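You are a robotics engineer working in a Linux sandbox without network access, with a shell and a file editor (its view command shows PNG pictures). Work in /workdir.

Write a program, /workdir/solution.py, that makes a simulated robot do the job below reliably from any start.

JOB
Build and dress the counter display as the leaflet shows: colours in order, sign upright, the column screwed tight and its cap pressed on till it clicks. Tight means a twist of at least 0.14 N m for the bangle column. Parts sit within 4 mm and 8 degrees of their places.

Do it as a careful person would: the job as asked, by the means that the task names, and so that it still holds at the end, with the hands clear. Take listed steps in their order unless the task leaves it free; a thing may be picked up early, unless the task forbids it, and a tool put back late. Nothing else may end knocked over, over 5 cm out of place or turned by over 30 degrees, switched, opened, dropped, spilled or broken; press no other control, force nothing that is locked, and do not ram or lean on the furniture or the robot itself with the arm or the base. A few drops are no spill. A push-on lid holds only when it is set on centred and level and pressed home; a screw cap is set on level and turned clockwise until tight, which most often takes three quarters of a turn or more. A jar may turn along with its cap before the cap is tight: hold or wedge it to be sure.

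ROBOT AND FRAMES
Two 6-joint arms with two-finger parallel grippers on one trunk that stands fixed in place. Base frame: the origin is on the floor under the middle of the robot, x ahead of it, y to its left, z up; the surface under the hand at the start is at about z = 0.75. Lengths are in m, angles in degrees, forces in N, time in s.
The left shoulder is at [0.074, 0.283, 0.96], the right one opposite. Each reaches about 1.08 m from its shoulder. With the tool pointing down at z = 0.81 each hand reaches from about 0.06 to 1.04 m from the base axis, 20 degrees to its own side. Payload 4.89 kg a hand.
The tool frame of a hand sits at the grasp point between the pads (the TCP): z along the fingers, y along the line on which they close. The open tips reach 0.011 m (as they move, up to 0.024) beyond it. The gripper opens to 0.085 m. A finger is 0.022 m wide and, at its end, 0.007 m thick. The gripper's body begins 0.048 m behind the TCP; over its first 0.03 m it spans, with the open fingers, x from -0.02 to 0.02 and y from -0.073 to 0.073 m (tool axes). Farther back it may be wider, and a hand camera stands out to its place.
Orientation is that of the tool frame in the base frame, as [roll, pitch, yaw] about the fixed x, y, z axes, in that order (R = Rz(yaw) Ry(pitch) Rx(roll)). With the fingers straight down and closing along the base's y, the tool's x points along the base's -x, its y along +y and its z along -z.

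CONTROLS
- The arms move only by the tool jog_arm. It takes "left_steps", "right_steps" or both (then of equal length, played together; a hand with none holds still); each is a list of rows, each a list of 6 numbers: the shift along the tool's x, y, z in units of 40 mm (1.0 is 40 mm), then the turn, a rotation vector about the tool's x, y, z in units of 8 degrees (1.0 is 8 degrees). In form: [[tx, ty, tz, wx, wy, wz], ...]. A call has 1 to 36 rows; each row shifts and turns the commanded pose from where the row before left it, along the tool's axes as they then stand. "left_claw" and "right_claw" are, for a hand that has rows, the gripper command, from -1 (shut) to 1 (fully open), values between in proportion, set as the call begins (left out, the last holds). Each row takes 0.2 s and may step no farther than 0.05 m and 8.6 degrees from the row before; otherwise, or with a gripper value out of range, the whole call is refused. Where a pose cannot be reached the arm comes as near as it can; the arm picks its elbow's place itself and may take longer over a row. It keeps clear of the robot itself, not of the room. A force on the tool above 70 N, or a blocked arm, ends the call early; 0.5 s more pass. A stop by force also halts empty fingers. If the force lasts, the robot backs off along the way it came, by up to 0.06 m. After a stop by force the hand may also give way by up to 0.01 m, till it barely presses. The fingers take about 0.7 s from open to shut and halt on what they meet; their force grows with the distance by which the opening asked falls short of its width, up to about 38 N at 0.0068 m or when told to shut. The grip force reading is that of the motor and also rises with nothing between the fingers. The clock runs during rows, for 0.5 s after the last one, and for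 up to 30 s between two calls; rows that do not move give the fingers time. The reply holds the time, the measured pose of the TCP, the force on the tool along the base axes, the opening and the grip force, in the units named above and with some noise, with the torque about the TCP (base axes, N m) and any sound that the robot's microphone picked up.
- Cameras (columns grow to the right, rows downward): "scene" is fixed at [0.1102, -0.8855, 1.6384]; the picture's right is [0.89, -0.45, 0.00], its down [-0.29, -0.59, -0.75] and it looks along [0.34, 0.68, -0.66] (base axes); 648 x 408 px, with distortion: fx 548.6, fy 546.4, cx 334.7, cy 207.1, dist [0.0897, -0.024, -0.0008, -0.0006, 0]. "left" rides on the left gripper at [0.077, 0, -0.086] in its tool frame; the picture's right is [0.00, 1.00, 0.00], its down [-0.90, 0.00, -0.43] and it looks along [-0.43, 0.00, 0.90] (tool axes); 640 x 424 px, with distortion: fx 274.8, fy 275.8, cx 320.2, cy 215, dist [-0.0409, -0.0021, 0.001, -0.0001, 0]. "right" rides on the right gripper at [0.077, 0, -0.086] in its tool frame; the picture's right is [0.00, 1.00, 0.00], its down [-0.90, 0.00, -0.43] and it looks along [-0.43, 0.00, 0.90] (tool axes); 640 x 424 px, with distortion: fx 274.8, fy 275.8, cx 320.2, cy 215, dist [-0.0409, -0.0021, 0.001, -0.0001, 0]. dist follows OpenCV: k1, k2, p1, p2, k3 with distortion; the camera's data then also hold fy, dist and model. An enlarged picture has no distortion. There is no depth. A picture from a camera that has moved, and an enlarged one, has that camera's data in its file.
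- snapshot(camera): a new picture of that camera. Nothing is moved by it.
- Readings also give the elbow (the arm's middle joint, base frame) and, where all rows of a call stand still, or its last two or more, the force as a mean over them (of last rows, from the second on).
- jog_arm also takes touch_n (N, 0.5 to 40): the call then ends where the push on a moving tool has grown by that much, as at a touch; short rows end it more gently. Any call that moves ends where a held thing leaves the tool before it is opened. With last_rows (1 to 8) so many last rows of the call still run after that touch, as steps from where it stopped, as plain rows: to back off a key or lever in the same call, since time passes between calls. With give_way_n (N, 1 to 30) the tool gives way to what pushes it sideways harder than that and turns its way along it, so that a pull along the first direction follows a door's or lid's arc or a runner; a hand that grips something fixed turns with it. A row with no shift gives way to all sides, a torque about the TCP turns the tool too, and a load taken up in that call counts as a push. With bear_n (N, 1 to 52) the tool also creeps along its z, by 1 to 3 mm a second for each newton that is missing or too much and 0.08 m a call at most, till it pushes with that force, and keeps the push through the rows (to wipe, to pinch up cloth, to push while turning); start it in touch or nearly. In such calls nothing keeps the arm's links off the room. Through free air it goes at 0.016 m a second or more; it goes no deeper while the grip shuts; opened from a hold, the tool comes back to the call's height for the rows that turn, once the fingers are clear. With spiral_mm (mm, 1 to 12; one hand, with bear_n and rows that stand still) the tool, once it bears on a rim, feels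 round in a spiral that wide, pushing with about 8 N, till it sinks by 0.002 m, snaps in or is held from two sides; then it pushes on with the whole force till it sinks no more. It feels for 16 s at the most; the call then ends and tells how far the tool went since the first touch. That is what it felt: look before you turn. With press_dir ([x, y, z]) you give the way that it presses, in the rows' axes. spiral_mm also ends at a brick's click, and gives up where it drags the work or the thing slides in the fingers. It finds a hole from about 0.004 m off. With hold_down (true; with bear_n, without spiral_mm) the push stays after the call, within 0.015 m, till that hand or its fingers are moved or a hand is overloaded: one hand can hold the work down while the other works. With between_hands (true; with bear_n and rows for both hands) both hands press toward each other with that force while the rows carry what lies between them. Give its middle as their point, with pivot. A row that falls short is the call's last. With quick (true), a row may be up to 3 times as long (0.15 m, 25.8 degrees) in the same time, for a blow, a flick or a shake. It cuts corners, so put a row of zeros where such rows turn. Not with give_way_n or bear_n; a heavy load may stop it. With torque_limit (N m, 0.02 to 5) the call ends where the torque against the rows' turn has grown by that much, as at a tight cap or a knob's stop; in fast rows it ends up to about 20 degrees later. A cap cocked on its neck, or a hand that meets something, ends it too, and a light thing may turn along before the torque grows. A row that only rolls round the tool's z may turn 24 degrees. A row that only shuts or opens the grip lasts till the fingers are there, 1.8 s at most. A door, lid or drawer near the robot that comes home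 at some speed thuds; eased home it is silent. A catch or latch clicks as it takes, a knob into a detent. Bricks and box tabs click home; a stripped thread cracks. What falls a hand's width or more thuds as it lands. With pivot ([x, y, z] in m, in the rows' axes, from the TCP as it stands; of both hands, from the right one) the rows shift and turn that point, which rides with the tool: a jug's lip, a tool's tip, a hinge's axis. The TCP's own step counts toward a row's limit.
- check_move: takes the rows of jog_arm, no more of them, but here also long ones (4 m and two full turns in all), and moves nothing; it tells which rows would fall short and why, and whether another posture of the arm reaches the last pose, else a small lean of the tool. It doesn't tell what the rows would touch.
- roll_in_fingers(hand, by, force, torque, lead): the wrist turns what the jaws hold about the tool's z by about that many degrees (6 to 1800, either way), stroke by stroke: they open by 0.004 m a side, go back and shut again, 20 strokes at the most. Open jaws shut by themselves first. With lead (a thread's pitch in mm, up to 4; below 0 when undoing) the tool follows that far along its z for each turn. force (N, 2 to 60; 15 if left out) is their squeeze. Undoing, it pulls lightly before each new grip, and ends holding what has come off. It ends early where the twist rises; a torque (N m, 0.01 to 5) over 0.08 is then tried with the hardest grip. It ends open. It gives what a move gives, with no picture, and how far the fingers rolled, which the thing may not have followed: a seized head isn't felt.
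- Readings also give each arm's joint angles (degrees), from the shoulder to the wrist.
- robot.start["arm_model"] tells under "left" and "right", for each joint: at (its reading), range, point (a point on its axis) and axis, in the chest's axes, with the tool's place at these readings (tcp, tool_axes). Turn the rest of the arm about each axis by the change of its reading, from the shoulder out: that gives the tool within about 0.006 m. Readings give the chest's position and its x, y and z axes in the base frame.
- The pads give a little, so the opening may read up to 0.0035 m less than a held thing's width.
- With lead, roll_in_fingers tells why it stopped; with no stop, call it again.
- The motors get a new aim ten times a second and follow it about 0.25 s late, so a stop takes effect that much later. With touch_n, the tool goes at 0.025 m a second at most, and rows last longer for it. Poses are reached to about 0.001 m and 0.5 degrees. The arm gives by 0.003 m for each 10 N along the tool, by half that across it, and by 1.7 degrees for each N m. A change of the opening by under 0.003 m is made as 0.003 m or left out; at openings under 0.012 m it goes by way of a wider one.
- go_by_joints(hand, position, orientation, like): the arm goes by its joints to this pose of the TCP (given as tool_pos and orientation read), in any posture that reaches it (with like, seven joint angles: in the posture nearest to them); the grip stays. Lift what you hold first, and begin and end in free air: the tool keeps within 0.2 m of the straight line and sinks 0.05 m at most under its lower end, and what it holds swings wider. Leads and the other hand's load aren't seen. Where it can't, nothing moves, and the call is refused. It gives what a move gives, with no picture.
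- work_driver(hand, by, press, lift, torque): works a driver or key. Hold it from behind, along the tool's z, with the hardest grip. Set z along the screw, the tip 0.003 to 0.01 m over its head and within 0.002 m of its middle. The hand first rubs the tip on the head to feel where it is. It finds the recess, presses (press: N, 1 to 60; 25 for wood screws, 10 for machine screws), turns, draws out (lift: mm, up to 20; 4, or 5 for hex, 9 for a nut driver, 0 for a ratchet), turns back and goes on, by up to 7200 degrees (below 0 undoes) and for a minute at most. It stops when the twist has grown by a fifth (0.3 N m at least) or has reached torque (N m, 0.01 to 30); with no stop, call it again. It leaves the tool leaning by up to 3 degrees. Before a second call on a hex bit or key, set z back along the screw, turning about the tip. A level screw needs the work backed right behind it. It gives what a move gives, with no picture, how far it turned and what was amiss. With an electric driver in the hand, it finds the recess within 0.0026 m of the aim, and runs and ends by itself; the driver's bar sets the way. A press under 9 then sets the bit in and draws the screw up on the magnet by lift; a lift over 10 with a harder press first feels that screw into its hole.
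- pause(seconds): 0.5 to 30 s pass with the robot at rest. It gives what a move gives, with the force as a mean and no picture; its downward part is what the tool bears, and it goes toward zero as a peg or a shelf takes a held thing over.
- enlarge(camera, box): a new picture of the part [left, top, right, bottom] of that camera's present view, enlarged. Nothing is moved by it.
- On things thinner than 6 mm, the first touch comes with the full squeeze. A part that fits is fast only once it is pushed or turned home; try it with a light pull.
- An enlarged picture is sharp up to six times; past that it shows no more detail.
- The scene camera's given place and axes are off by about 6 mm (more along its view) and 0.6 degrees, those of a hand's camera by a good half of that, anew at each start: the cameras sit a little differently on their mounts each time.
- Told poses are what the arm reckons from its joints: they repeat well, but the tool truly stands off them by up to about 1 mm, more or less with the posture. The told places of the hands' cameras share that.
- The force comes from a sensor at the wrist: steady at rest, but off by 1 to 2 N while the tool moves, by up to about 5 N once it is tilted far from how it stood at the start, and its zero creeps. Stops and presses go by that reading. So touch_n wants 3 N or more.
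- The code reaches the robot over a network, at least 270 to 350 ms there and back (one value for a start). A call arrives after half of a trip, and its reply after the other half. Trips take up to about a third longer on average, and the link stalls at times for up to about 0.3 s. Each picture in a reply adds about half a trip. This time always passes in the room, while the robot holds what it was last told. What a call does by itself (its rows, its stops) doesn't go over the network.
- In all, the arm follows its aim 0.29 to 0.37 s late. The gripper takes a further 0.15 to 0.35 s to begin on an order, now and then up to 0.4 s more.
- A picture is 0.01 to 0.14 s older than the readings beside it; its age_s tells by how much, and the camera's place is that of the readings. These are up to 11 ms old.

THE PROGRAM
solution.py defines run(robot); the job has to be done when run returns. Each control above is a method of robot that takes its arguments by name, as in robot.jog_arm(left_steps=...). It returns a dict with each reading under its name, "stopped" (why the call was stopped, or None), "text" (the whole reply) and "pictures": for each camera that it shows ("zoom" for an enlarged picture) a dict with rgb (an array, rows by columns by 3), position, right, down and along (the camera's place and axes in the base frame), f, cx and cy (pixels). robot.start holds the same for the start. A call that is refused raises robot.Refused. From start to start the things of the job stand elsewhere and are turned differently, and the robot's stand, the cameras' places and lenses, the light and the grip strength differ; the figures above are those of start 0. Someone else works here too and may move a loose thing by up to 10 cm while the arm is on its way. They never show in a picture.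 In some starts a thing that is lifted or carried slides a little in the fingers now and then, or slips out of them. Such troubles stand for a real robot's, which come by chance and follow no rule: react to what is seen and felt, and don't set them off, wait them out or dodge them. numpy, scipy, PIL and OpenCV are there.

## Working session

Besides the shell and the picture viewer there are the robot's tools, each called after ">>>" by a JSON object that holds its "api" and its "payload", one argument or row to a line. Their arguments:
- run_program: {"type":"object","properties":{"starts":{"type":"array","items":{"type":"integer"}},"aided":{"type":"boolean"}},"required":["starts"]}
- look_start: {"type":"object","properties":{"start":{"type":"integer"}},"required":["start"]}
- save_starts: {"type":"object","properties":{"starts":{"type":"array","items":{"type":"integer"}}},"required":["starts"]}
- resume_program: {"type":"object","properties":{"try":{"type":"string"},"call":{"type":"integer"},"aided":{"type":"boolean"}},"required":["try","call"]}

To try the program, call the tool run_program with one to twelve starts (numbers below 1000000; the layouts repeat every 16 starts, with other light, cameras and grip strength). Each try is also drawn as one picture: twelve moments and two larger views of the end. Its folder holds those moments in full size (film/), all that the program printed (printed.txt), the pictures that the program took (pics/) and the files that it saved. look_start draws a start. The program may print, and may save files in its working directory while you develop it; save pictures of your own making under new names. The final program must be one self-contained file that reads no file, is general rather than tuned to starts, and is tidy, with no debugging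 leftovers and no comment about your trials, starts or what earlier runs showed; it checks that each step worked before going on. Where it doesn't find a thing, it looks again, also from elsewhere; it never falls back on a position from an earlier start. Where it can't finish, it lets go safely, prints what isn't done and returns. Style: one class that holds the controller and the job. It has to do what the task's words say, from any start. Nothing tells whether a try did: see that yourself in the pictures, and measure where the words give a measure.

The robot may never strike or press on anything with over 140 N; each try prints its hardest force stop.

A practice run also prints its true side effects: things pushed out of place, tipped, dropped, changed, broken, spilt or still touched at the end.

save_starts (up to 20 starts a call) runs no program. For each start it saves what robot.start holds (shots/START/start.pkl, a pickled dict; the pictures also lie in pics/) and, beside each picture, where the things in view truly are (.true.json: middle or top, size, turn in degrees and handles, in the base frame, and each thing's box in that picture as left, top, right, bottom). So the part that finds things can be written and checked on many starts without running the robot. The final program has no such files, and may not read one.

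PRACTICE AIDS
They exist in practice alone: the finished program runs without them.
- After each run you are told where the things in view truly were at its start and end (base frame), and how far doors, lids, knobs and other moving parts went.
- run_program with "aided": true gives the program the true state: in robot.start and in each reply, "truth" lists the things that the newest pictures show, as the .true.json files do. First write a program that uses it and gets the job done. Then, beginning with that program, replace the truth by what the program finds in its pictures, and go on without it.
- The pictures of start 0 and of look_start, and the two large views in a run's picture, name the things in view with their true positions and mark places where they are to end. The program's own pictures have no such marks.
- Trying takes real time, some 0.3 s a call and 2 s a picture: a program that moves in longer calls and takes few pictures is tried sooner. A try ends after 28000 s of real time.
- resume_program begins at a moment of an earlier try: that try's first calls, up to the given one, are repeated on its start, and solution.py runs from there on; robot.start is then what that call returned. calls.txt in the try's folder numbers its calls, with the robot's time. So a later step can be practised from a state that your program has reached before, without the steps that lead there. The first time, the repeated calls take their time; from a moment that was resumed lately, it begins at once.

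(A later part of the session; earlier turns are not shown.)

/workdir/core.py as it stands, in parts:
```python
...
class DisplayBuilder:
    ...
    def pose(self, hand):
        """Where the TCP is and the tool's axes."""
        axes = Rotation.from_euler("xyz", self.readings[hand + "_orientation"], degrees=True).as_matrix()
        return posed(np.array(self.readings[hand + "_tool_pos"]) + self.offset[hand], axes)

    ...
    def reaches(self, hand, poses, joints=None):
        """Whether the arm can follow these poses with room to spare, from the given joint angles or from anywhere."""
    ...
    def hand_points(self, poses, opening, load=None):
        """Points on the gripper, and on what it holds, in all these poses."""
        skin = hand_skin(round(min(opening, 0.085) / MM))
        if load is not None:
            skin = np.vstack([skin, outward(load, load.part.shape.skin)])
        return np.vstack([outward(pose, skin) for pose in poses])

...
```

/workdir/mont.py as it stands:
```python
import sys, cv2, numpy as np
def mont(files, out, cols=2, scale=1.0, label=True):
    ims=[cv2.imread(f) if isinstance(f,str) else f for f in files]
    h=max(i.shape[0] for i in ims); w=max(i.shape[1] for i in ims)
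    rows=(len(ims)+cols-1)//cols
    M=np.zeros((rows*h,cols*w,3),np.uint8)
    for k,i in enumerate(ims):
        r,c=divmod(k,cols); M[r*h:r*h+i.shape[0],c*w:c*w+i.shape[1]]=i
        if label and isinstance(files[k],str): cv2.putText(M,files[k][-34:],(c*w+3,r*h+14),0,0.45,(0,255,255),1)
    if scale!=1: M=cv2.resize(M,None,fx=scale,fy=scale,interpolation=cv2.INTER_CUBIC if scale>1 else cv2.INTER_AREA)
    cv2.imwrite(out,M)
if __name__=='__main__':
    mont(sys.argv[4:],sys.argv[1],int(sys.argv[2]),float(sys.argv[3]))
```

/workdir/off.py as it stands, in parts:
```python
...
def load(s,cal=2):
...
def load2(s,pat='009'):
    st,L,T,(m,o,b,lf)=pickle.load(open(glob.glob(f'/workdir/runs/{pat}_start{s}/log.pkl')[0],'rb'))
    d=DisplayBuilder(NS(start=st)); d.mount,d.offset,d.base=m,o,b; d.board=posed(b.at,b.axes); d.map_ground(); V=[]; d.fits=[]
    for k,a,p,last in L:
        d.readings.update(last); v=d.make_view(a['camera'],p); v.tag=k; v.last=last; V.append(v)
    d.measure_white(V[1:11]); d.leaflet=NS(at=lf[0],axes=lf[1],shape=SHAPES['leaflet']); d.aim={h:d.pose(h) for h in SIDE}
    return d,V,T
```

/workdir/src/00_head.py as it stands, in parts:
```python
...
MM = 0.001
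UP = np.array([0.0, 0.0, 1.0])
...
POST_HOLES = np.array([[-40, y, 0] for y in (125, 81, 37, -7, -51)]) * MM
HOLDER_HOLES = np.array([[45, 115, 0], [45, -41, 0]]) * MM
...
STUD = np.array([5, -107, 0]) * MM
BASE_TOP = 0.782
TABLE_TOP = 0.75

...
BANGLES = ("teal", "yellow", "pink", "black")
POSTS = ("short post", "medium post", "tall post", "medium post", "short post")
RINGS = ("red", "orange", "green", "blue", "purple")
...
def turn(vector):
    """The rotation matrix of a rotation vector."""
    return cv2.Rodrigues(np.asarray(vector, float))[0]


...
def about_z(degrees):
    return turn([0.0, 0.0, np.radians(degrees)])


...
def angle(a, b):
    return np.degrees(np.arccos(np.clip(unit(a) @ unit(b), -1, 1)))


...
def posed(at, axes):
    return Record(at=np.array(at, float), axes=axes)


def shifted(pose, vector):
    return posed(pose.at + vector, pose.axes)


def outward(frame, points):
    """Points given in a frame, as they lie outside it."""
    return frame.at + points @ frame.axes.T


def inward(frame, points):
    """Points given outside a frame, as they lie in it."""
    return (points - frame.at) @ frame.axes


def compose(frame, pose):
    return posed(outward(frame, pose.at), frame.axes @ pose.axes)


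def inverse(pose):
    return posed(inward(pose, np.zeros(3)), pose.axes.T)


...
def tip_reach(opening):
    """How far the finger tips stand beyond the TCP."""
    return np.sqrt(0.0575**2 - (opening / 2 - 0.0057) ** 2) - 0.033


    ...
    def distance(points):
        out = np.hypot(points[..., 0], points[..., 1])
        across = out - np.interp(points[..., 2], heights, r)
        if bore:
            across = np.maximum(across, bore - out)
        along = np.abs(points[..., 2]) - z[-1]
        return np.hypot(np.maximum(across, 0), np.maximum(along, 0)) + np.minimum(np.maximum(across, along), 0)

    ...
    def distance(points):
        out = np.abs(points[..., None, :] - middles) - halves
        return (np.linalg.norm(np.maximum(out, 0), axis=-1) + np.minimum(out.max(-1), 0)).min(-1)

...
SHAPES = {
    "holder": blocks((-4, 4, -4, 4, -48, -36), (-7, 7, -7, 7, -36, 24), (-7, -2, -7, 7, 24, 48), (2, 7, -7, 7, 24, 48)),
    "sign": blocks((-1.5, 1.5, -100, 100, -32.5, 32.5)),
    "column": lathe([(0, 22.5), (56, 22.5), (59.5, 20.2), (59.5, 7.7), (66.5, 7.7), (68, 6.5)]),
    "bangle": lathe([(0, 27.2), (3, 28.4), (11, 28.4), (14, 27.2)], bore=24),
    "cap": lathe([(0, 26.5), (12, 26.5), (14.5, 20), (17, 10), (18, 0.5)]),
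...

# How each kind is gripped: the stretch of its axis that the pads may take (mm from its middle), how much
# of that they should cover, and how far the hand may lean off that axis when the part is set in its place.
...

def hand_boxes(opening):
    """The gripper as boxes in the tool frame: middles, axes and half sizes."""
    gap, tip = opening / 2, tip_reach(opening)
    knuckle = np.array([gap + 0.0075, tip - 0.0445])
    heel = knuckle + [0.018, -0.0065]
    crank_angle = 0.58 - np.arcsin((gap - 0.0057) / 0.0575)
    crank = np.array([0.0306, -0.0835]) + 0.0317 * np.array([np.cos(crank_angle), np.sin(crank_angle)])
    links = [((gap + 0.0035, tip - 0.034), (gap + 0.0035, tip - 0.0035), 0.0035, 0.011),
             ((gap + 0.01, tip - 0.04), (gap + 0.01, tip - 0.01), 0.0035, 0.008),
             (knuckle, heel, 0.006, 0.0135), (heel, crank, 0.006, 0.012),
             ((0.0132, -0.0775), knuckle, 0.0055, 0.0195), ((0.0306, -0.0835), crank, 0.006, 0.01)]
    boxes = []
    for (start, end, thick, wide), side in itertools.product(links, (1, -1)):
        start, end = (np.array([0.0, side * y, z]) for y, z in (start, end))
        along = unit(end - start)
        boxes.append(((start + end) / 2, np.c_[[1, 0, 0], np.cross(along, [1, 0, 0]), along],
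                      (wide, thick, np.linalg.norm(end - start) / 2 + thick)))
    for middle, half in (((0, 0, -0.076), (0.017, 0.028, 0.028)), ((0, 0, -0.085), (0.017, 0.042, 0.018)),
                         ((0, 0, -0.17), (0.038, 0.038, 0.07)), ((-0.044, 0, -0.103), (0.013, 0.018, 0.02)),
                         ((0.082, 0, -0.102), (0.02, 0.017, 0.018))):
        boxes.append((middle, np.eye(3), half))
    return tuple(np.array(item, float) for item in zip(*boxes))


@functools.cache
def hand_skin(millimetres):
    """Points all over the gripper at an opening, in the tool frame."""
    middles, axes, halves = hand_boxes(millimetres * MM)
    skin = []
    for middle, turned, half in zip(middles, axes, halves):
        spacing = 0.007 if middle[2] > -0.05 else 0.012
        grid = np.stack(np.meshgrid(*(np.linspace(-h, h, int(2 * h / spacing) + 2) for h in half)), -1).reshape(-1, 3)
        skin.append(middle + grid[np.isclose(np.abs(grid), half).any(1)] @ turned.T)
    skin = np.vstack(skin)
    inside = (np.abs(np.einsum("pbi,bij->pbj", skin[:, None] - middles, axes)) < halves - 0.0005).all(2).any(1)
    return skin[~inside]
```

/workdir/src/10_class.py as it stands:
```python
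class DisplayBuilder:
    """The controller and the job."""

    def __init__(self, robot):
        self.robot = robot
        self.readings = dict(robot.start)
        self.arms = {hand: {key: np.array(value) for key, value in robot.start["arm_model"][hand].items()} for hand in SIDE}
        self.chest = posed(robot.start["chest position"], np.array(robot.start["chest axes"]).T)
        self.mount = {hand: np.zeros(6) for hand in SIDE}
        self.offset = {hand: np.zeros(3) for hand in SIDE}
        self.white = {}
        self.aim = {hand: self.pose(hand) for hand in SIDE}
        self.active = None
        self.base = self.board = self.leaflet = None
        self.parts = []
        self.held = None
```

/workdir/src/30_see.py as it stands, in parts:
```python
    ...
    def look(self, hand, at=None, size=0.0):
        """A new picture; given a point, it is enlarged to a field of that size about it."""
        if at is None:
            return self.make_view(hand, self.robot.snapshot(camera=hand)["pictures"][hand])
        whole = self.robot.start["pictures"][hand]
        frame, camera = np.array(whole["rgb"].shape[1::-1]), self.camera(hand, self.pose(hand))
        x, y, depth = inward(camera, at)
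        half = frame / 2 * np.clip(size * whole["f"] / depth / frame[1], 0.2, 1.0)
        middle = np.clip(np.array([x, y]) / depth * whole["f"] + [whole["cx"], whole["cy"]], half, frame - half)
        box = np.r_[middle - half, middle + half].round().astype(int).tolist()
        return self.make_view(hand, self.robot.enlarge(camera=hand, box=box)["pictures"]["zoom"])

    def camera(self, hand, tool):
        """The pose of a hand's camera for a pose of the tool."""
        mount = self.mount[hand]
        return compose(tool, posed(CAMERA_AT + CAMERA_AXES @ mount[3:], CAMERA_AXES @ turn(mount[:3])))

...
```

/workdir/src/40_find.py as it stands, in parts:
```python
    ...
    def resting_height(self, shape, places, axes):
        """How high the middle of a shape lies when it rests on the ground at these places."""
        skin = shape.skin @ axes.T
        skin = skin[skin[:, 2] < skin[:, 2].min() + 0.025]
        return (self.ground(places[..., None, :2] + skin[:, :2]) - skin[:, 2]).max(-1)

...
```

```bash
cd /workdir && cat src/40_find.py src/50_survey.py dev_survey.py build.py off.py t_id.py
```

```text
    # ------------------------------------------------------------------ finding the parts

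    def map_ground(self):
        """Draws the heights of the table, the board and the base into a map with a cell per millimetre."""
        self.map_corner = self.board.at[:2] - 0.8
        self.heights = np.full((1600, 1600), TABLE_TOP, np.float32)

        def cells(thing, points):
            return np.round(((thing.at + points @ thing.axes.T)[..., :2] - self.map_corner) / MM).astype(np.int32)

        for thing, shape, holes in ((self.board, SHAPES["board"], RACK_HOLES), (self.base, SHAPES["base"], HOLES)):
            for across, along, (_, top) in shape.bounds:
                corners = np.c_[across[[0, 1, 1, 0]], along[[0, 0, 1, 1]], np.zeros(4)]
                cv2.fillConvexPoly(self.heights, cells(thing, corners), BASE_TOP + top)
            for hole in holes:
                cv2.circle(self.heights, cells(thing, hole).tolist(), 7, BASE_TOP + hole[2] - 0.012, -1)

    def ground(self, points):
        """The height of the fixed things under points."""
        cells = np.float32((points[..., :2] - self.map_corner) / MM).reshape(-1, points.shape[-2] if points.ndim > 1 else 1, 2)
        heights = cv2.remap(self.heights, cells, None, cv2.INTER_NEAREST, borderMode=cv2.BORDER_REPLICATE)
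        return heights.reshape(points.shape[:-1])

    def resting_height(self, shape, places, axes):
        """How high the middle of a shape lies when it rests on the ground at these places."""
        skin = shape.skin @ axes.T
        skin = skin[skin[:, 2] < skin[:, 2].min() + 0.025]
        return (self.ground(places[..., None, :2] + skin[:, :2]) - skin[:, 2]).max(-1)

    def colour_map(self, view, colour):
        """How much each pixel looks like a colour, from 0 to 1."""
        if colour not in view.maps:
            red, green, blue = cv2.split(cv2.GaussianBlur(view.rgb, (0, 0), 0.7))
            brightest = np.maximum(np.maximum(red, green), blue)
            chroma = (red - (green + blue) / 2 + 0.866j * (green - blue)) / (brightest + 10)
            level = brightest / self.white[view.hand]
            if colour == "white":
                like = np.clip((0.3 - np.abs(chroma)) / 0.1, 0, 1) * np.clip((level - 0.33) / 0.15, 0, 1)
            elif colour == "black":
                like = np.clip((0.27 - level) / 0.1, 0, 1) * np.clip((0.3 - np.abs(chroma)) / 0.1, 0, 1)
            else:
                off = np.degrees(np.angle(chroma * np.exp(-1j * np.radians(HUES[colour]))))
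                like = np.clip((np.abs(chroma) - 0.14) / 0.2, 0, 1) * np.exp(-(off / 15) ** 4)
            view.maps[colour] = like.astype(np.float32)
        return view.maps[colour]

    def edge_map(self, view, blur):
        """The direction of the sharp edges near each pixel, as a vector of the doubled angle."""
        if "edges" not in view.maps:
            across, down = (cv2.Sobel(view.tones, cv2.CV_32F, k, 1 - k) / 4 for k in (1, 0))
            doubled = (across**2 - down**2).sum(2) + 2j * (across * down).sum(2)
            slope, normal = np.sqrt(np.abs(doubled)), np.exp(0.5j * np.angle(doubled))
            pixels = np.dstack(np.meshgrid(np.arange(slope.shape[1]), np.arange(slope.shape[0])))
            near, far = ([self.sample(slope, pixels + side * k * np.dstack([normal.real, normal.imag])) for side in (1, -1)]
                         for k in (1, 3))
            sharp = np.maximum(slope - (far[0] + far[1]) / 2, 0) * (slope >= np.maximum(*near))
            free = np.isinf(view.gripper_depth).repeat(4, 0).repeat(4, 1)[:slope.shape[0], :slope.shape[1]]
            view.maps["edges"] = normal**2 * free * sharp**2 / (sharp**2 + 0.04**2)
        if blur not in view.maps:
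            edges = view.maps["edges"]
            spread = cv2.GaussianBlur(np.dstack([edges.real, edges.imag]).astype(np.float32), (0, 0), blur) * blur * 2.5
            view.maps[blur] = spread / np.maximum(np.linalg.norm(spread, axis=2, keepdims=True), 1)
        return view.maps[blur]

    def best_views(self, views, at, count):
        """The views that show a point largest."""
        sights = [(view, *self.project(view, at)) for view in views]
        sights = [(view.lens[0, 0] / depth, view) for view, pixel, depth in sights if self.shown(view, pixel, depth)]
        return [view for _, view in sorted(sights, key=lambda sight: -sight[0])[:count]]

    def search(self, kind, colour, middle, views, rests, step):
        """Scores of a resting part on a grid about a place: the best score, pose and attitude in each cell."""
        shape, cells = SHAPES[kind], np.arange(-10, 11) * step
        places = np.stack(np.meshgrid(middle[0] + cells, middle[1] + cells, [TABLE_TOP + 0.02]), -1).reshape(-1, 3)
        tint = [self.sample(self.colour_map(view, colour), self.project(view, places[None])[0]).max() for view in views]
        if sum(tint) <= 0.3 * len(views):
            return []
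        found = []
        for axes in rests:
            places[:, 2] = self.resting_height(shape, places, axes)
            centre = np.r_[middle[:2], places[:, 2].max()]
            edges, tint, total = np.zeros(len(places)), 0, 4
            for view in views:
                line = self.outline(view, shape, centre, axes, most=60)
                if len(line.points) > 5:
                    matrix = (view.axes @ view.lens.T).astype(np.float32)
                    seen = np.float32(line.points - view.at) @ matrix + (np.float32(places - centre) @ matrix)[:, None]
                    pixels, scale = seen[..., :2] / seen[..., 2:], line.scale.mean()
                    near = self.sample(self.edge_map(view, max(1.5, round(0.6 * step * scale))), pixels)
                    u, v = np.float32(line.flat.T)
                    along = np.maximum(near[..., 0] * (u * u - v * v) + near[..., 1] * (2 * u * v), 0)
                    edges += along.sum(1) - np.hypot(along @ u, along @ v) * (kind != "leaflet")
                    tint += self.sample(self.colour_map(view, colour), pixels - np.float32(line.flat * scale * 0.002)).sum(1)
                    total += len(line.points)
            scores = edges / total * np.minimum(0.1 + 1.5 * tint / total, 1)
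            grid = scores.reshape(len(cells), -1)
            peaks = np.flatnonzero((grid == ndimage.maximum_filter(grid, 9)) & (grid > 0.5 * grid.max()))
            found += [Record(score=scores[k], at=places[k].copy(), axes=axes) for k in peaks]
        return sorted(found, key=lambda pose: -pose.score)

    def sweep(self, kind, colour, views):
        """The places on the bench that look like a part, the best first."""
        found = []
        for window in itertools.product(*(np.arange(low + 0.04, high, 0.08) for low, high in BENCH), [-0.01]):
            middle = self.board.at + self.board.axes @ window
            if not self.behind_leaflet(middle, 0.04):
                found += self.search(kind, colour, middle, self.best_views(views, middle, 5), RESTS[kind][0], 0.004)
        return sorted(found, key=lambda pose: -pose.score)

    def behind_leaflet(self, point, margin):
        local = (point - self.leaflet.at) @ self.leaflet.axes
        return local[0] > margin and abs(local[1]) < self.leaflet.shape.size[1] / 2 - margin

    def rate(self, part, views):
        """How well a part in its pose explains the pictures, by its edges and its colour."""
        tint = [0.0]
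        for view in views:
            pixels, depth = self.project(view, part.at + part.shape.core @ part.axes.T)
            tint += list(self.sample(self.colour_map(view, part.colour), [pixels])[0, self.shown(view, pixels, depth)])
        part.tint = np.mean(tint)
        return self.agreement(part.shape, part.at, part.axes, views) * min(1.0, np.mean(tint) / 0.6) ** 0.7

    def fit_near(self, kind, colour, place, views):
        """The fitted poses of a part near a place."""
        views, fits = self.best_views(views, place, 8), []
        for pose in self.search(kind, colour, place, views[:5], RESTS[kind][1], 0.002)[:3]:
            part = self.refine(SHAPES[kind], pose.at, pose.axes, views)
            part.kind, part.colour = kind, colour
            part.score = self.rate(part, views)
            fits.append(part)
        return fits

    @staticmethod
    def gap(one, other):
        """How far two things are apart; below zero they overlap."""
        points = one.at + np.vstack([one.shape.core, one.shape.skin]) @ one.axes.T
        return other.shape.distance((points - other.at) @ other.axes).min()

    def identify(self, wanted, views, known):
        """Looks for parts of one family, given by their kinds and colour, beside the things that are known."""
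        kinds, colour = wanted
        swept = set(POSTS) if kinds[0] in POSTS else set(kinds)
        seeds = []
        for pose in sorted((pose for kind in swept for pose in self.sweep(kind, colour, views)), key=lambda pose: -pose.score):
            if len(seeds) < 1 + 2 * len(kinds) and not self.behind_leaflet(pose.at, -0.01) and all(
                    np.linalg.norm((pose.at - other.at)[:2]) > 0.02 for other in seeds + known):
                seeds.append(pose)
        fits = [fit for seed in seeds for kind in set(kinds) for fit in self.fit_near(kind, colour, seed.at, views)]
        self.fits += fits
        found, missing = [], list(kinds)
        for fit in sorted(fits, key=lambda fit: -fit.score):
            if fit.kind in missing and fit.score > 0.25 and all(self.gap(fit, other) > -0.0015 for other in found + known):
                found.append(fit)
                missing.remove(fit.kind)
        return found

    def find_leaflet(self, views):
        """Fits the leaflet's easel, which the hands have to keep clear of."""
        windows = itertools.product((0.27, 0.35), np.arange(-0.2, 0.21, 0.1), [0])
        poses = [pose for window in windows for pose in
                 self.search("leaflet", "white", self.board.at + self.board.axes @ window, views, RESTS["leaflet"], 0.004)[:2]]
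        fits = [self.refine(SHAPES["leaflet"], pose.at, pose.axes, views, trust=(0.01, 0.01, 1e-4, 1e-3, 1e-3, 0.05))
                for pose in sorted(poses, key=lambda pose: -pose.score)[:12]]
        return max(fits, key=lambda fit: self.agreement(fit.shape, fit.at, fit.axes, views), default=None)

    # ------------------------------------------------------------------ looking about

    def viewpoint(self, hand, target, distance, yaw, slant):
        """The tool's pose for a view of a point, so many degrees off the vertical; None if the arm can't get there."""
        axes = facing(yaw, 25.5 - slant)
        pose = posed(target - axes @ (distance * CAMERA_AXES[:, 2] + CAMERA_AT), axes)
        return pose if min(self.room(self.hand_points([pose], 0.085))) > 0.018 and self.reaches(hand, [pose]) else None

    def look_from(self, hand, target, choices, size=None):
        """A view of a point from the first of the choices (distance, yaw, slant) that can be had, or None."""
        for choice in choices:
            pose = self.viewpoint(hand, target, *choice)
            if pose is not None and self.travel(hand, pose, 0.085):
                return self.look(hand) if size is None else self.look(hand, target, size)
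        return None

    def find_base(self):
        """Looks for the base from high above, further and further afield."""
        for hand, x, y in (("right", 0.52, -0.03), ("left", 0.45, 0.1), ("right", 0.66, -0.1), ("left", 0.66, 0.2),
                           ("right", 0.36, -0.2), ("left", 0.36, 0.25)):
            view = self.look_from(hand, np.array([x, y, BASE_TOP]), [(0.44, 0, 20), (0.44, 0, 5)])
            self.base = view and self.match_base(view)
            if self.base:
                self.base.at[2] = BASE_TOP
                return
        raise RuntimeError("the display's base is not to be seen")

    def calibrate(self):
        """Views the base from all sides with both hands, to learn how their cameras sit; returns the views."""
        self.find_base()
        self.board = self.base
        views = []
        for extra in (0, 20):
            for hand, side in SIDE.items():
                for distance, yaw, slant in ((0.3, 0, 45), (0.25, -75, 15), (0.27, -140, 25), (0.25, 75, 30), (0.21, 0, 15)):
                    choices = [(distance, side * yaw * share + extra, slant) for share in (1, 0.7, 0.4)]
                    views.append(self.look_from(hand, outward(self.base, np.array([0, 0.03, 0])), choices))
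            views = [view for view in views if view]
            told = {hand: shifted(self.aim[hand], -self.offset[hand]) for hand in SIDE}
            solved = self.solve_mounts(views)
            self.aim = {hand: shifted(told[hand], self.offset[hand]) for hand in SIDE}
            if solved:
                self.board = posed(self.base.at, self.base.axes)
                self.map_ground()
                self.measure_white(views)
                self.leaflet = self.find_leaflet(views)
                return views
        raise RuntimeError("the cameras could not be calibrated on the base")

    def survey(self, hands, skew=0):
        """Views of the bench, each hand taking its own half, from several sides."""
        views = []
        for hand in hands:
            for x, y, yaw, slant in ((-0.14, 0.1, 0, 12), (-0.14, 0.33, 0, 12), (0.11, 0.33, 0, 30), (0.13, 0.11, 0, 30),
                                     (0.1, 0.3, 70, 35), (-0.12, 0.32, 90, 35), (-0.16, 0.12, -90, 30),
                                     (0.11, 0.14, -90, 30), (0.08, 0.1, -160, 20), (0.05, 0.32, -150, 25)):
                target = outward(self.board, np.array([x, y * SIDE[hand], -0.01]))
                choices = [(distance, (yaw + skew + change) * SIDE[hand], tilt) for distance in (0.28, 0.33)
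                           for tilt in (slant, slant / 3, slant + 15) for change in (0, 30, -30)]
                views.append(self.look_from(hand, target, choices))
        return [view for view in views if view]

import pickle,time
class Spy:
    """logs calls and pictures"""
    def __init__(s,r): s.r=r; s.start=r.start; s.Refused=r.Refused; s.log=[]; s.n=0; s.last=dict(r.start); s.truth={}
    def __getattr__(s,k):
        def f(**a):
            s.n+=1; rep=getattr(s.r,k)(**a); s.last.update({x:y for x,y in rep.items() if x!='pictures'})
            if rep.get('stopped'): print('  call',s.n,k,'stopped:',rep['stopped'])
            for t in rep.get('truth') or []: s.truth[(t['name'],tuple(t['centre']))]=t
            if rep.get('pictures'): s.log.append((k,a,list(rep['pictures'].values())[0],dict(s.last)))
            return rep
        return f
def run(robot):
    r=Spy(robot); d=DisplayBuilder(r); t=time.process_time()
    try:
        V=d.calibrate(); print('cal',len(V),r.n,round(time.process_time()-t)); 
        V+=d.survey(['right','left']); print('survey',len(V),r.n,round(time.process_time()-t),r.last['time_s'])
        h='left'; v=d.look(h,d.on_level(V[-1],np.array([[520,330]]),0.76)[0],0.05); print({k:x for k,x in r.log[-1][2].items() if k!='rgb'},r.log[-1][1],r.log[-2][2]['along'])
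    finally:
        pickle.dump((robot.start,r.log,list(r.truth.values()),(d.mount,d.offset,d.base,d.leaflet and (d.leaflet.at,d.leaflet.axes))),open('log.pkl','wb'))
import glob,sys
s=''.join(open(f).read() for f in sorted(glob.glob('/workdir/src/*.py')))
open('/workdir/core.py','w').write(s)
if len(sys.argv)>1: s+=open('/workdir/'+sys.argv[1]+'.py').read()
open('/workdir/solution.py','w').write(s)
import pickle,glob,time,numpy as np,cv2
from types import SimpleNamespace as NS
from core import *
from mont import mont
np.set_printoptions(precision=4,suppress=True,linewidth=160)
def load(s,cal=2):
    B0,st,L=pickle.load(open(glob.glob(f'/workdir/runs/00[78]_start{s}/log.pkl')[0],'rb'))
    d=DisplayBuilder(NS(start=st)); V=[]; T={}
    if cal==2: d.mount,d.offset,d.base=pickle.load(open('/workdir/cal.pkl','rb'))[s]
    for tag,h,r,last in L:
        d.readings.update(last); v=d.make_view(h,r['pictures'][h]); v.tag=tag; v.last=last; V.append(v)
        for t in r['truth']: T[(t['name'],tuple(t['centre']))]=t
    d.B0=B0
    if cal==1:
        d.base=next(b for b in map(d.match_base,V) if b); d.ok=d.solve_mounts(V)
    if cal:
        d.board=NS(at=d.base.at.copy(),axes=d.base.axes.copy()); d.map_ground()
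        d.measure_white(V); d.fits=[]
    return d,V,list(T.values())
def draw(d,v,fits,z=1,img=None):
    i=cv2.resize(np.ascontiguousarray(v.rgb[...,::-1]).astype(np.uint8),None,fx=z,fy=z,interpolation=cv2.INTER_CUBIC) if img is None else img
    for f in fits:
        for u in d.outline(v,f.shape,f.at,f.axes).pixels: cv2.circle(i,tuple(np.round(((u+0.5)*z-0.5)*8).astype(int)),6,(0,0,255) if getattr(f,'c',0)==0 else (0,255,0),-1,cv2.LINE_AA,3)
    return i
def crop(d,v,f,size=320,mm=110):
    u,dep=d.project(v,f.at); half=mm*1e-3*v.lens[0,0]/dep/2; z=size/2/half
    M=np.array([[z,0,size/2-z*u[0]],[0,z,size/2-z*u[1]]]); i=cv2.warpAffine(np.ascontiguousarray(v.rgb[...,::-1]).astype(np.uint8),M,(size,size),flags=cv2.INTER_CUBIC)
    for p in d.outline(v,f.shape,f.at,f.axes).pixels: cv2.circle(i,tuple(np.round((M@[*p,1])*8).astype(int)),7,(0,0,255),-1,cv2.LINE_AA,3)
    return i
def load2(s,pat='009'):
    st,L,T,(m,o,b,lf)=pickle.load(open(glob.glob(f'/workdir/runs/{pat}_start{s}/log.pkl')[0],'rb'))
    d=DisplayBuilder(NS(start=st)); d.mount,d.offset,d.base=m,o,b; d.board=posed(b.at,b.axes); d.map_ground(); V=[]; d.fits=[]
    for k,a,p,last in L:
        d.readings.update(last); v=d.make_view(a['camera'],p); v.tag=k; v.last=last; V.append(v)
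    d.measure_white(V[1:11]); d.leaflet=NS(at=lf[0],axes=lf[1],shape=SHAPES['leaflet']); d.aim={h:d.pose(h) for h in SIDE}
    return d,V,T
from off import *
import sys
W=[('holder','gold')]*2+[('sign','wine'),('column','white'),('cap','gold')]+[('bangle',c) for c in BANGLES]+[(k,'white') for k in POSTS]+[('ring',c) for c in RINGS]
N={'holder':'sign holder','sign':'display sign','ring':'resin ring','bangle':'small resin bangle'}
for s in map(int,sys.argv[1:]):
    d,V,T=load2(s); V=V[1:31]; t0=time.time(); d.leaflet=d.find_leaflet(V)
    F=[]; o=[]; d.fits=[]
    for w in [(['bangle'],c) for c in BANGLES]+[(['ring'],c) for c in RINGS]+[(['cap'],'gold'),(['sign'],'wine'),(['holder']*2,'gold'),(['column'],'white'),(POSTS,'white')]: F+=d.identify(w,V,F)
    for f in F:
        c=[t for t in T if t['name']==N.get(f.kind,f.kind.replace(' ',' ring '))]; e=[np.linalg.norm(f.at-t['centre'])*1e3 for t in c]
        tilt=angle(f.axes[:,2],UP); tag=(f.kind[0]+'P' if 'post' in f.kind else f.colour[:3] if f.kind in('ring','bangle') else f.kind[:3])+f'{f.score:.2f}'[1:]
        if e:
            t=c[np.argmin(e)]; dt=min(abs(tilt-t['tilt']),abs(180-tilt-t['tilt']) if f.kind in('ring','bangle','sign') else 999)
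            if (min(e)>2.5 or dt>8) and not(f.colour=='black' and min(e)>40): tag+=f'(!{min(e):.1f}mm,{dt:.0f})'
        o.append(tag)
    rest=sorted([f for f in d.fits if all(d.gap(f,g)>-0.0015 for g in F)],key=lambda f:-f.score)[:2]
    print(s,f'{time.time()-t0:.0f}s',len(F),round(d.leaflet.at[1]-d.base.at[1],2),*o,'| next',[(f.kind,round(float(f.score),2)) for f in rest],flush=True)
    pickle.dump([(f.kind,f.colour,f.at,f.axes,f.score) for f in F+[NS(kind='leaflet',colour='white',score=1,at=d.leaflet.at,axes=d.leaflet.axes)]],open(f'v/found{s}.pkl','wb'))
```

View /workdir/start0/pics/000_scene.png

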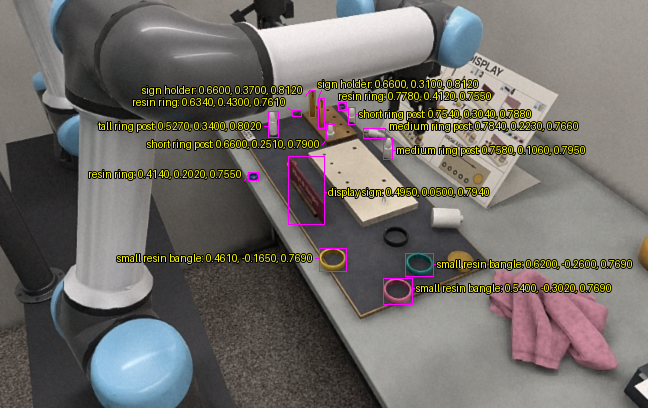

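```bash
cd /workdir && ls v | head -100; ls runs; ls v/found*; python3 - <<'E'
from off import *
for s in range(8,24):
    F=pickle.load(open(f'v/found{s}.pkl','rb'))
    if s>=16: d,V,T=load2(s)
    else: d,V,T=load(s)
    B=d.base.at
    print(s,np.round(B,3), ' '.join(f"{k.split()[0][:4]}({(at[0]-B[0])*1e3:.0f},{(at[1]-B[1])*1e3:.0f},t{angle(ax[:,2],UP):.0f})" for k,c,at,ax,sc in F))
E
```

```text
a.png
b.png
c.png
found0.pkl
found1.pkl
found10.pkl
found11.pkl
found12.pkl
found13.pkl
found14.pkl
found15.pkl
found16.pkl
found17.pkl
found18.pkl
found19.pkl
found2.pkl
found20.pkl
found21.pkl
found22.pkl
found23.pkl
found3.pkl
found4.pkl
found5.pkl
found6.pkl
found7.pkl
found8.pkl
found9.pkl
o1
o2
002_start0
003_start4
004_start0
005_start0
006_start0
007_start0
007_start1
007_start2
007_start3
008_start10
008_start11
008_start12
008_start13
008_start14
008_start15
008_start4
008_start5
008_start6
008_start7
008_start8
008_start9
009_start16
009_start17
009_start18
009_start19
009_start20
009_start21
009_start22
009_start23
v/found0.pkl
v/found1.pkl
v/found10.pkl
v/found11.pkl
v/found12.pkl
v/found13.pkl
v/found14.pkl
v/found15.pkl
v/found16.pkl
v/found17.pkl
v/found18.pkl
v/found19.pkl
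v/found2.pkl
v/found20.pkl
v/found21.pkl
v/found22.pkl
v/found23.pkl
v/found3.pkl
v/found4.pkl
v/found5.pkl
v/found6.pkl
v/found7.pkl
v/found8.pkl
v/found9.pkl
8 [ 0.495 -0.05   0.782] bang(-53,-317,t1) bang(-5,-207,t0) bang(-167,-374,t24) bang(-208,-253,t18) ring(-69,283,t2) ring(-225,186,t3) ring(-52,365,t4) ring(-207,305,t41) ring(-133,352,t3) cap(75,-336,t3) sign(-150,-0,t0) hold(15,260,t0) hold(15,320,t1) colu(90,-217,t90) tall(-115,152,t0) shor(104,63,t0) shor(125,163,t0) medi(-181,337,t100) medi(205,109,t79) leaf(264,-13,t30)
9 [ 0.595 -0.049  0.782] bang(37,-335,t1) bang(-207,-107,t21) bang(-127,-269,t1) bang(-211,-285,t14) ring(-208,41,t42) ring(-28,229,t3) ring(-207,288,t45) ring(-60,296,t3) ring(125,358,t52) cap(131,-321,t22) sign(-150,-1,t0) hold(15,260,t1) hold(15,320,t1) colu(18,-213,t89) tall(-139,261,t1) shor(109,148,t0) medi(70,244,t0) shor(116,222,t0) medi(125,35,t0) leaf(286,-8,t30)
10 [0.594 0.    0.781] bang(-62,-384,t17) bang(-194,-226,t1) bang(-165,-340,t0) bang(-9,-217,t1) ring(-145,306,t3) ring(-195,328,t4) ring(-99,314,t2) ring(-146,156,t3) ring(37,375,t48) cap(85,-323,t3) sign(-150,-0,t0) hold(15,260,t0) hold(15,319,t1) colu(101,-227,t90) tall(-23,186,t1) medi(70,201,t0) shor(126,148,t0) medi(112,285,t0) shor(117,242,t0) leaf(257,43,t30)
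11 [0.545 0.05  0.782] bang(-87,-354,t1) bang(-214,-237,t16) bang(-188,-383,t15) bang(-61,-213,t0) ring(-52,352,t1) ring(-221,105,t3) ring(-97,350,t4) ring(-213,-7,t3) ring(-158,322,t3) cap(83,-343,t3) sign(-149,-0,t0) hold(15,260,t1) hold(15,319,t1) colu(21,-228,t90) tall(-34,186,t0) shor(107,12,t0) medi(110,261,t0) medi(158,169,t90) shor(-183,328,t73) leaf(275,2,t30)
12 [ 0.645 -0.05   0.781] bang(-43,-373,t24) bang(-193,-214,t1) bang(-124,-384,t16) bang(-25,-215,t1) ring(-153,346,t3) ring(-96,367,t4) ring(-28,291,t2) ring(-214,2,t3) ring(-114,184,t3) cap(71,-310,t2) sign(-150,-0,t0) hold(16,260,t1) hold(15,320,t1) colu(177,-228,t91) tall(-108,252,t1) medi(107,-96,t0) shor(70,287,t0) medi(126,281,t1) shor(183,230,t90) leaf(275,-4,t30)
13 [ 0.595 -0.05   0.781] bang(-89,-379,t20) bang(-169,-223,t0) bang(-7,-229,t0) bang(-208,-327,t16) ring(-182,127,t3) ring(-198,24,t4) ring(-157,360,t5) ring(-111,126,t3) ring(-215,298,t3) cap(3,-312,t1) sign(-150,-0,t0) hold(15,260,t1) hold(15,321,t1) colu(149,-261,t104) shor(110,115,t0) medi(106,63,t1) tall(93,389,t0) medi(168,297,t89) shor(-179,329,t71) leaf(260,6,t30)
14 [ 0.545 -0.049  0.782] bang(-59,-387,t15) bang(-216,-190,t15) bang(-116,-292,t2) bang(-25,-215,t0) ring(-157,349,t5) ring(-199,180,t3) ring(-59,260,t3) ring(-105,169,t3) ring(-182,76,t10) cap(70,-309,t1) sign(-150,-1,t0) hold(15,261,t1) hold(14,320,t0) colu(115,-176,t89) medi(109,132,t1) medi(157,62,t57) shor(15,201,t0) tall(-207,247,t1) shor(148,251,t1) leaf(257,-2,t30)
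15 [0.544 0.05  0.782] bang(-44,-237,t0) bang(-104,-330,t1) bang(-197,-173,t1) bang(-205,-342,t16) ring(-112,133,t2) ring(-209,-41,t40) ring(112,310,t12) ring(-124,340,t2) ring(78,388,t7) cap(97,-343,t3) sign(-150,-0,t0) hold(14,260,t1) hold(15,319,t1) colu(114,-55,t91) tall(-33,241,t1) shor(126,187,t0) medi(176,89,t90) shor(185,31,t103) medi(-182,329,t63) leaf(287,-15,t30)
16 [0.645 0.05  0.782] bang(-25,-310,t1) bang(-184,-215,t1) bang(-104,-352,t1) bang(-25,-215,t2) ring(50,389,t3) ring(-128,139,t2) ring(-10,379,t35) ring(-231,152,t5) ring(132,362,t4) cap(60,-340,t2) sign(-149,-1,t1) hold(14,320,t1) hold(15,260,t0) colu(103,-228,t90) tall(-118,290,t1) shor(15,201,t0) shor(108,254,t1) medi(113,56,t0) medi(139,173,t111) leaf(286,1,t30)
17 [ 0.495 -0.05   0.782] bang(-25,-310,t2) bang(-208,-159,t20) bang(-173,-278,t1) bang(-215,-8,t15) ring(-34,299,t2) ring(-185,344,t3) ring(-214,254,t5) ring(-153,179,t3) ring(-60,221,t3) cap(-67,-225,t1) sign(-150,-0,t0) hold(15,260,t1) hold(16,320,t1) colu(102,-220,t91) tall(-94,349,t0) shor(70,287,t0) shor(114,134,t0) medi(119,189,t0) medi(167,293,t0) leaf(274,-43,t30)
18 [0.445 0.05  0.782] bang(-131,-236,t1) bang(-207,-209,t20) bang(-182,-320,t1) bang(67,-321,t1) ring(82,362,t13) ring(-125,201,t3) ring(-205,249,t51) ring(-194,77,t8) ring(-178,146,t3) cap(-77,-385,t20) sign(-150,-0,t0) hold(16,260,t1) hold(16,320,t1) colu(107,-242,t90) tall(-67,192,t1) shor(105,113,t0) shor(70,244,t1) medi(111,227,t0) medi(155,252,t0) leaf(249,-84,t30)
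19 [ 0.545 -0.     0.781] bang(-205,-166,t22) bang(-176,-336,t0) bang(-59,-340,t1) bang(-66,-219,t1) ring(-206,-8,t55) ring(-212,271,t88) ring(-208,211,t40) ring(-39,390,t5) ring(-143,359,t3) cap(71,-310,t1) sign(-150,-1,t0) hold(15,320,t0) hold(15,260,t0) colu(92,-218,t90) shor(116,45,t0) shor(100,152,t1) medi(103,234,t0) tall(90,399,t96) medi(133,285,t1) leaf(273,-64,t30)
20 [0.544 0.    0.781] bang(-213,-180,t17) bang(-106,-285,t1) bang(1,-214,t1) bang(-209,-344,t20) ring(-215,91,t2) ring(-96,341,t2) ring(-194,307,t8) ring(-164,186,t2) ring(-171,357,t3) cap(-43,-389,t18) sign(-150,-1,t0) hold(15,260,t1) hold(16,320,t1) colu(104,-220,t90) shor(70,286,t1) medi(154,-136,t56) shor(111,282,t1) tall(-37,423,t89) medi(162,265,t0) leaf(265,-10,t30)
21 [ 0.495 -0.     0.782] bang(-75,-368,t1) bang(-120,-215,t1) bang(-175,-320,t1) bang(-0,-214,t1) ring(-187,84,t5) ring(-186,143,t3) ring(11,383,t88) ring(-100,385,t4) ring(-87,199,t3) cap(70,-310,t2) sign(-150,-0,t0) hold(15,261,t1) hold(15,320,t1) colu(152,-280,t90) tall(-124,262,t1) shor(15,201,t1) medi(108,36,t1) medi(118,220,t1) shor(131,277,t1) leaf(266,101,t30)
22 [0.545 0.05  0.781] bang(-30,-355,t1) bang(-177,-217,t0) bang(-210,-123,t18) bang(2,-213,t1) ring(-20,338,t3) ring(-179,350,t4) ring(-112,320,t3) ring(-185,289,t3) ring(-195,71,t4) cap(90,-303,t2) sign(-150,-1,t0) hold(15,260,t1) hold(15,320,t0) colu(102,-207,t90) shor(15,201,t0) medi(70,201,t1) medi(140,242,t111) shor(146,149,t90) tall(-103,389,t0) leaf(259,102,t30)
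23 [ 0.695 -0.     0.781] bang(-195,-225,t1) bang(-119,-215,t1) bang(-178,-359,t1) bang(4,-308,t19) ring(-134,304,t3) ring(-90,258,t4) ring(-225,156,t6) ring(-205,-81,t52) ring(-3,385,t1) cap(74,-344,t2) sign(-150,-1,t0) hold(14,320,t1) hold(15,260,t1) colu(100,-216,t91) shor(103,91,t1) medi(105,225,t1) tall(-116,350,t1) shor(111,164,t1) medi(169,278,t0) leaf(246,-32,t30)
```

```bash
cd /workdir && python3 - <<'E'
import re
s=open('src/00_head.py').read()
a=s.index('# How each kind is gripped'); b=s.index('def hand_boxes')
s=s[:a]+'''def handling(width, band, cover, lean, entry):
    """How a kind of part is handled, from sizes in mm.

    The pads close to the width on a band of its axis and should cover so much of it. To be set in its place,
    the part is lowered by the entry, with the hand no more than the lean (in degrees) off its axis.
    """
    return Record(width=width * MM, band=np.array(band) * MM, cover=cover * MM, lean=lean, entry=entry * MM)


HANDLING = {
    "holder": handling(14, (-36, 48), 28, 60, 12),
    "sign": handling(3, (-32, 32), 28, 0, 24),
    "column": handling(45, (-34, 22), 18, 0, 12),
    "bangle": handling(56.8, (-5, 5), 6, 0, 68),
    "cap": handling(53, (-9, 3), 6, 0, 12),
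    "short post": handling(23, (-14, -1), 10, 60, 12),
    "medium post": handling(23, (-21, 6), 18, 60, 12),
    "tall post": handling(23, (-28, 13), 24, 60, 12),
    "ring": handling(25.8, (-3.5, 3.5), 4, 45, 26),
}


'''+s[b:]
s+='''

@functools.cache
def grips(kind):
    """The ways to hold a part, the firmest first, each as the part's pose in the tool frame."""
    shape, how = SHAPES[kind], HANDLING[kind]
    tip, band, fingers = tip_reach(how.width), np.linspace(*how.band, 60), hand_skin(round(how.width / MM) + 3)
    heights = np.linspace(*how.band, 8 if np.ptp(how.band) < 0.03 else 14)
    spots = np.array([(0, 3), (0, 7), (0, 10), (7, 3), (-7, 3)]) * MM
    found = []
    for lean, (across, back), height in itertools.product(range(-120, 121, 15), spots, heights):
        axes = turn([0.0, np.radians(180 + lean), 0.0])
        middle = np.array([across, 0, tip - back]) - height * axes[:, 2]
        x, _, z = (middle + band[:, None] * axes[:, 2]).T
        hold = np.clip(np.min([0.011 - np.abs(x), tip - z, z - tip + 0.0375], 0) / 0.006, 0, 1)
        cover = hold.mean() * np.ptp(band) / how.cover
        if cover < 0.2 or (lean == 0 and (across or back > 0.004)):
            continue
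        cost = 2.5 * max(0, 1 - cover) + abs(lean) / 60 + abs(hold @ band / hold.sum()) / 0.08 + abs(across) / 0.03
        for spin in (0, 90) if kind == "holder" else (90,) if kind == "sign" else (0,):
            grip = Record(at=middle, axes=axes @ about_z(spin), lean=abs(lean), cost=cost)
            if shape.distance(inward(grip, fingers)).min() > 0.001:
                found.append(grip)
    return sorted(found, key=lambda grip: grip.cost)


def likenesses(kind):
    """The turns of a part that leave it the same."""
    spins = [about_z(spin) for spin in range(0, 360, 15 if SHAPES[kind].turned else 180)]
    return spins + [spin @ turn([0.0, np.pi, 0.0]) for spin in spins if kind in ("ring", "bangle")]


def backed(tool, distance):
    return shifted(tool, -distance * tool.axes[:, 2])
'''
open('src/00_head.py','w').write(s)

s=open('src/10_class.py').read()
s=s.replace('''        self.white = {}
''','''        self.frames = {hand: Record(size=np.array(picture["rgb"].shape[1::-1]), focus=picture["f"],
                                    middle=np.array([picture["cx"], picture["cy"]]))
                       for hand, picture in robot.start["pictures"].items()}
        self.white = {}
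''')
open('src/10_class.py','w').write(s)

s=open('src/30_see.py').read()
old=s[s.index('        whole = self.robot.start["pictures"][hand]'):s.index('        box = np.r_[middle - half')]
s=s.replace(old,'''        frame = self.frames[hand]
        x, y, depth = inward(self.camera(hand, self.pose(hand)), at)
        half = frame.size / 2 * np.clip(size * frame.focus / depth / frame.size[1], 0.2, 1.0)
        middle = np.clip(np.array([x, y]) / depth * frame.focus + frame.middle, half, frame.size - half)
''')
open('src/30_see.py','w').write(s)
s=open('src/40_find.py').read()
s=s.replace('        self.fits += fits\n','').replace('        part.tint = np.mean(tint)\n','')
open('src/40_find.py','w').write(s)
E
cat > src/60_plan.py <<'E'

    # ------------------------------------------------------------------ choosing a grip

    def clearance(self, part, poses, opening):
        """The room that the hand has in these poses; over the ground, which is well known, it needs less."""
        floor, room = self.room(self.hand_points(poses, opening), part, reach=0.012)
        return min(4 * (floor - 0.0005), room)

    def stances(self, part, grip, places, lift):
        """For each hand the best pose of the tool that holds a part by a grip in one of these places."""
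        width, found = HANDLING[part.kind].width, []
        for place, likeness in itertools.product(places, likenesses(part.kind)):
            tool = compose(posed(place.at, place.axes @ likeness), inverse(grip))
            tilt = angle(tool.axes[:, 2], -UP)
            if tilt > 56 or abs(tool.axes[2, 1]) > 0.3:
                continue
            room = self.clearance(part, [tool], width + 0.004)
            if room < 0.003:
                continue
            room = min(room, self.clearance(part, [shifted(tool, UP * lift * k) for k in (0.3, 0.65, 1)], width))
            for spare in (0.018, 0.009):
                least = min(room, self.clearance(part, [backed(tool, k * STAND_OFF) for k in (0, 0.3, 0.65, 1)], width + spare))
                if least >= 0.003:
                    cost = (tilt / 60 + abs(tool.axes[2, 1]) + 0.2 * (1 + tool.axes[0, 0]) + 0.3 * (spare < 0.01)
                            + 2.5 * max(0, 1 - least / 0.009) ** 2)
                    found.append(Record(tool=tool, opening=width + spare, cost=cost, room=least))
        best = {}
        for stance, (hand, side) in itertools.product(sorted(found, key=lambda stance: stance.cost), SIDE.items()):
            if hand not in best and stance.tool.at[1] * side > -0.22 and self.reaches(
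                    hand, [stance.tool, backed(stance.tool, STAND_OFF), shifted(stance.tool, UP * (lift + 0.04))]):
                best[hand] = stance
        return best

    def plan(self, part, places, lean, entry):
        """The best hand and grip to take a part to one of some places, or None."""
        best, least = None, np.inf
        for grip in grips(part.kind):
            if grip.cost >= least - 0.15:
                break
            picks = grip.lean <= lean and self.stances(part, grip, [part], 0.03)
            puts = picks and self.stances(part, grip, places, entry + 0.012)
            for hand in (hand for hand in SIDE if puts and hand in picks and hand in puts):
                across = max(0, -SIDE[hand] * (part.at[1] + puts[hand].tool.at[1]))
                cost = grip.cost + picks[hand].cost + puts[hand].cost + 2 * across + 0.05 * (hand != self.active)
                if cost < least:
                    best, least = Record(hand=hand, grip=grip, pick=picks[hand], put=puts[hand], cost=cost), cost
        return best

    def free_spots(self, part, axes):
        """Poses in which a part can be set down on the mat, far from everything else."""
        grid = np.array(list(itertools.product(np.arange(-0.16, 0.09, 0.02), np.arange(-0.32, 0.33, 0.02), [-0.02])))
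        spots = []
        for ground in outward(self.board, grid):
            floor, room = self.room(ground[None] + 0.03 * UP, part, reach=0.09)
            rim = ground + np.array([about_z(yaw)[0] for yaw in range(0, 360, 20)]) * (max(part.shape.size) / 2 + 0.012)
            if np.ptp(self.ground(np.vstack([rim, (rim + ground) / 2]))) < 0.001 and room > max(part.shape.size) / 2 + 0.015:
                spots.append((0.05 * np.linalg.norm(ground - part.at) - room, ground))
        chosen = []
        for _, ground in sorted(spots, key=lambda spot: spot[0]):
            if all(np.linalg.norm(ground - other) > 0.07 for other in chosen):
                chosen.append(ground)
        return [posed(ground - UP * (part.shape.skin @ axes[2]).min(), axes) for ground in chosen[:4]]

    def plan_step(self, part, goal):
        """A plan that takes a part to its place or, failing that, sets it down so that it can be gripped better."""
        how = HANDLING[part.kind]
        plan = self.plan(part, [shifted(goal, UP * 0.003 * (part.kind == "bangle"))], how.lean, how.entry)
        if plan is not None:
            plan.final = True
            return plan
        upright = [np.eye(3)] * (part.kind in ("column", "bangle", "cap", "ring"))
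        lying = [about_z(yaw) @ turn([0.0, np.pi / 2, 0.0]) for yaw in (180, 135, 225)] * (part.kind not in ("bangle", "cap", "ring"))
        for axes in upright + lying:
            plan = self.plan(part, self.free_spots(part, axes), 120, 0.012)
            if plan is not None:
                plan.final = False
                return plan
        return None
E
sed -i 's/^TABLE_TOP = 0.75/TABLE_TOP = 0.75\nSTAND_OFF = 0.045/' src/00_head.py
cat > t_plan.py <<'E'
from off import *
import sys
def level(p):
    z=p.axes[:,2]*(np.sign(p.axes[2,2]) if p.kind in('ring','bangle') else 1)
    if angle(z,UP)<13.5: z=UP
    if p.shape.turned: p.axes=about_z(np.degrees(np.arctan2(z[1],z[0])))@turn([0,np.radians(angle(z,UP)),0])
    if p.kind not in('holder','sign'): 
        r=d.resting_height(p.shape,p.at[None],p.axes)[0]
        if abs(r-p.at[2])<0.002 and z[2]==1: p.at[2]=r
for s in map(int,sys.argv[1:]):
    d,V,T=load2(s) if s>=16 else load(s)
    F=[NS(kind=k,colour=c,at=at,axes=ax,shape=SHAPES[k]) for k,c,at,ax,sc in pickle.load(open(f'v/found{s}.pkl','rb'))]
    d.leaflet=F[-1]; d.parts=F[:-1]
    for p in d.parts: level(p)
    steps=[('holder','gold',HOLDER_HOLES[0]+[0,0,.036]),('holder','gold',HOLDER_HOLES[1]+[0,0,.036]),('sign','wine',HOLDER_HOLES.mean(0)+[0,0,.0925]),('column','white',STUD+[0,0,.034])]
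    steps+=[('bangle',c,STUD+[0,0,.007+.014*i]) for i,c in enumerate(BANGLES)]+[('cap','gold',STUD+[0,0,.066])]
    steps+=[(POSTS[i],'white',POST_HOLES[i]+[0,0,SHAPES[POSTS[i]].size[2]/2-.012]) for i in (0,4,1,3,2)]
    steps+=[('ring',RINGS[i],POST_HOLES[i]+[0,0,SHAPES[POSTS[i]].size[2]-.012-.026+.005]) for i in range(5)]
    done=[];o=[];t0=time.time()
    for k,c,at in steps:
        c=[p for p in d.parts if p.kind==k and p.colour==c and not any(p is q for q in done)]
        if not c: o.append(k+' MISSING'); continue
        p=c[0]; goal=compose(d.base,posed(at,np.eye(3)))
        for n in range(4):
            t=time.time(); pl=d.plan_step(p,goal); t=time.time()-t
            if pl is None: o.append(f'{k} t{angle(p.axes[:,2],UP):.0f} NOPLAN {t:.0f}s'); break
            if pl.cost>2 or not pl.final or t>5 or len(sys.argv)==2: o.append(f"{k[:4]} t{angle(p.axes[:,2],UP):.0f} {pl.hand[0]} {'' if pl.final else 'STAGE '}l{pl.grip.lean} g{pl.grip.cost:.1f} c{pl.cost:.1f} r{pl.pick.room*1e3:.0f}/{pl.put.room*1e3:.0f} {t:.0f}s"+(f' {pl.grip.at*1e3}' if len(sys.argv)==2 else ''))
            q=compose(pl.put.tool,pl.grip); p.at,p.axes=q.at,q.axes; level(p); d.active=pl.hand
            if pl.final: break
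        p.at,p.axes=goal.at,goal.axes; done.append(p)
    print(s,f'{time.time()-t0:.0f}s',*o,sep='\n   ' if len(sys.argv)==2 else ' | ',flush=True)
E
export OMP_NUM_THREADS=1 OPENBLAS_NUM_THREADS=1; python3 build.py; python3 t_plan.py 16
```

```text
16
   77s
   hold t1 l l0 g0.0 c0.5 r12/12 2s [0.     0.     4.8699]
   hold t0 l l0 g0.0 c0.0 r12/12 0s [0.     0.     4.8699]
   sign t1 l l0 g0.0 c0.5 r12/12 0s [0.     0.     9.0387]
   colu t90 r STAGE l45 g0.8 c2.4 r12/12 38s [ 0.3264  0.     12.3174]
   colu t0 r l0 g0.0 c0.0 r12/12 0s [0.     0.     2.2218]
   bang t0 r l0 g0.1 c0.4 r12/6 1s [ 0.      0.     16.1153]
   bang t0 r l0 g0.0 c0.3 r9/6 0s [ 0.      0.     14.6867]
   bang t0 r l0 g0.0 c0.2 r9/7 0s [ 0.      0.     14.6867]
   bang t0 r l0 g0.0 c0.2 r9/7 1s [ 0.      0.     14.6867]
   cap t0 r l0 g0.4 c0.7 r12/6 1s [ 0.      0.     15.4632]
   shor t0 l l0 g0.7 c0.8 r9/9 1s [ 0.      0.     12.7782]
   shor t0 l l0 g0.7 c0.7 r12/9 5s [ 0.      0.     12.7782]
   medi t0 l l0 g0.0 c0.4 r9/9 1s [0.    0.    7.921]
   medi t111 l STAGE l90 g1.9 c2.7 r10/12 2s [-9.4286  0.     17.2067]
   medi t90 r l45 g1.8 c4.1 r5/12 2s [ 3.9396  0.     17.2671]
   tall t0 l l0 g0.0 c0.1 r12/8 0s [0.    0.    8.976]
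   ring t0 l l0 g0.0 c1.1 r5/5 4s [ 0.      0.     20.5474]
   ring t0 l l0 g0.0 c1.0 r5/5 4s [ 0.      0.     20.5474]
   ring t35 l l15 g0.7 c2.0 r7/6 8s [-6.8706  0.     20.5645]
   ring t0 l l0 g0.0 c0.9 r5/5 3s [ 0.      0.     20.5474]
   ring t0 l l0 g0.0 c0.9 r5/5 4s [ 0.      0.     20.5474]
```

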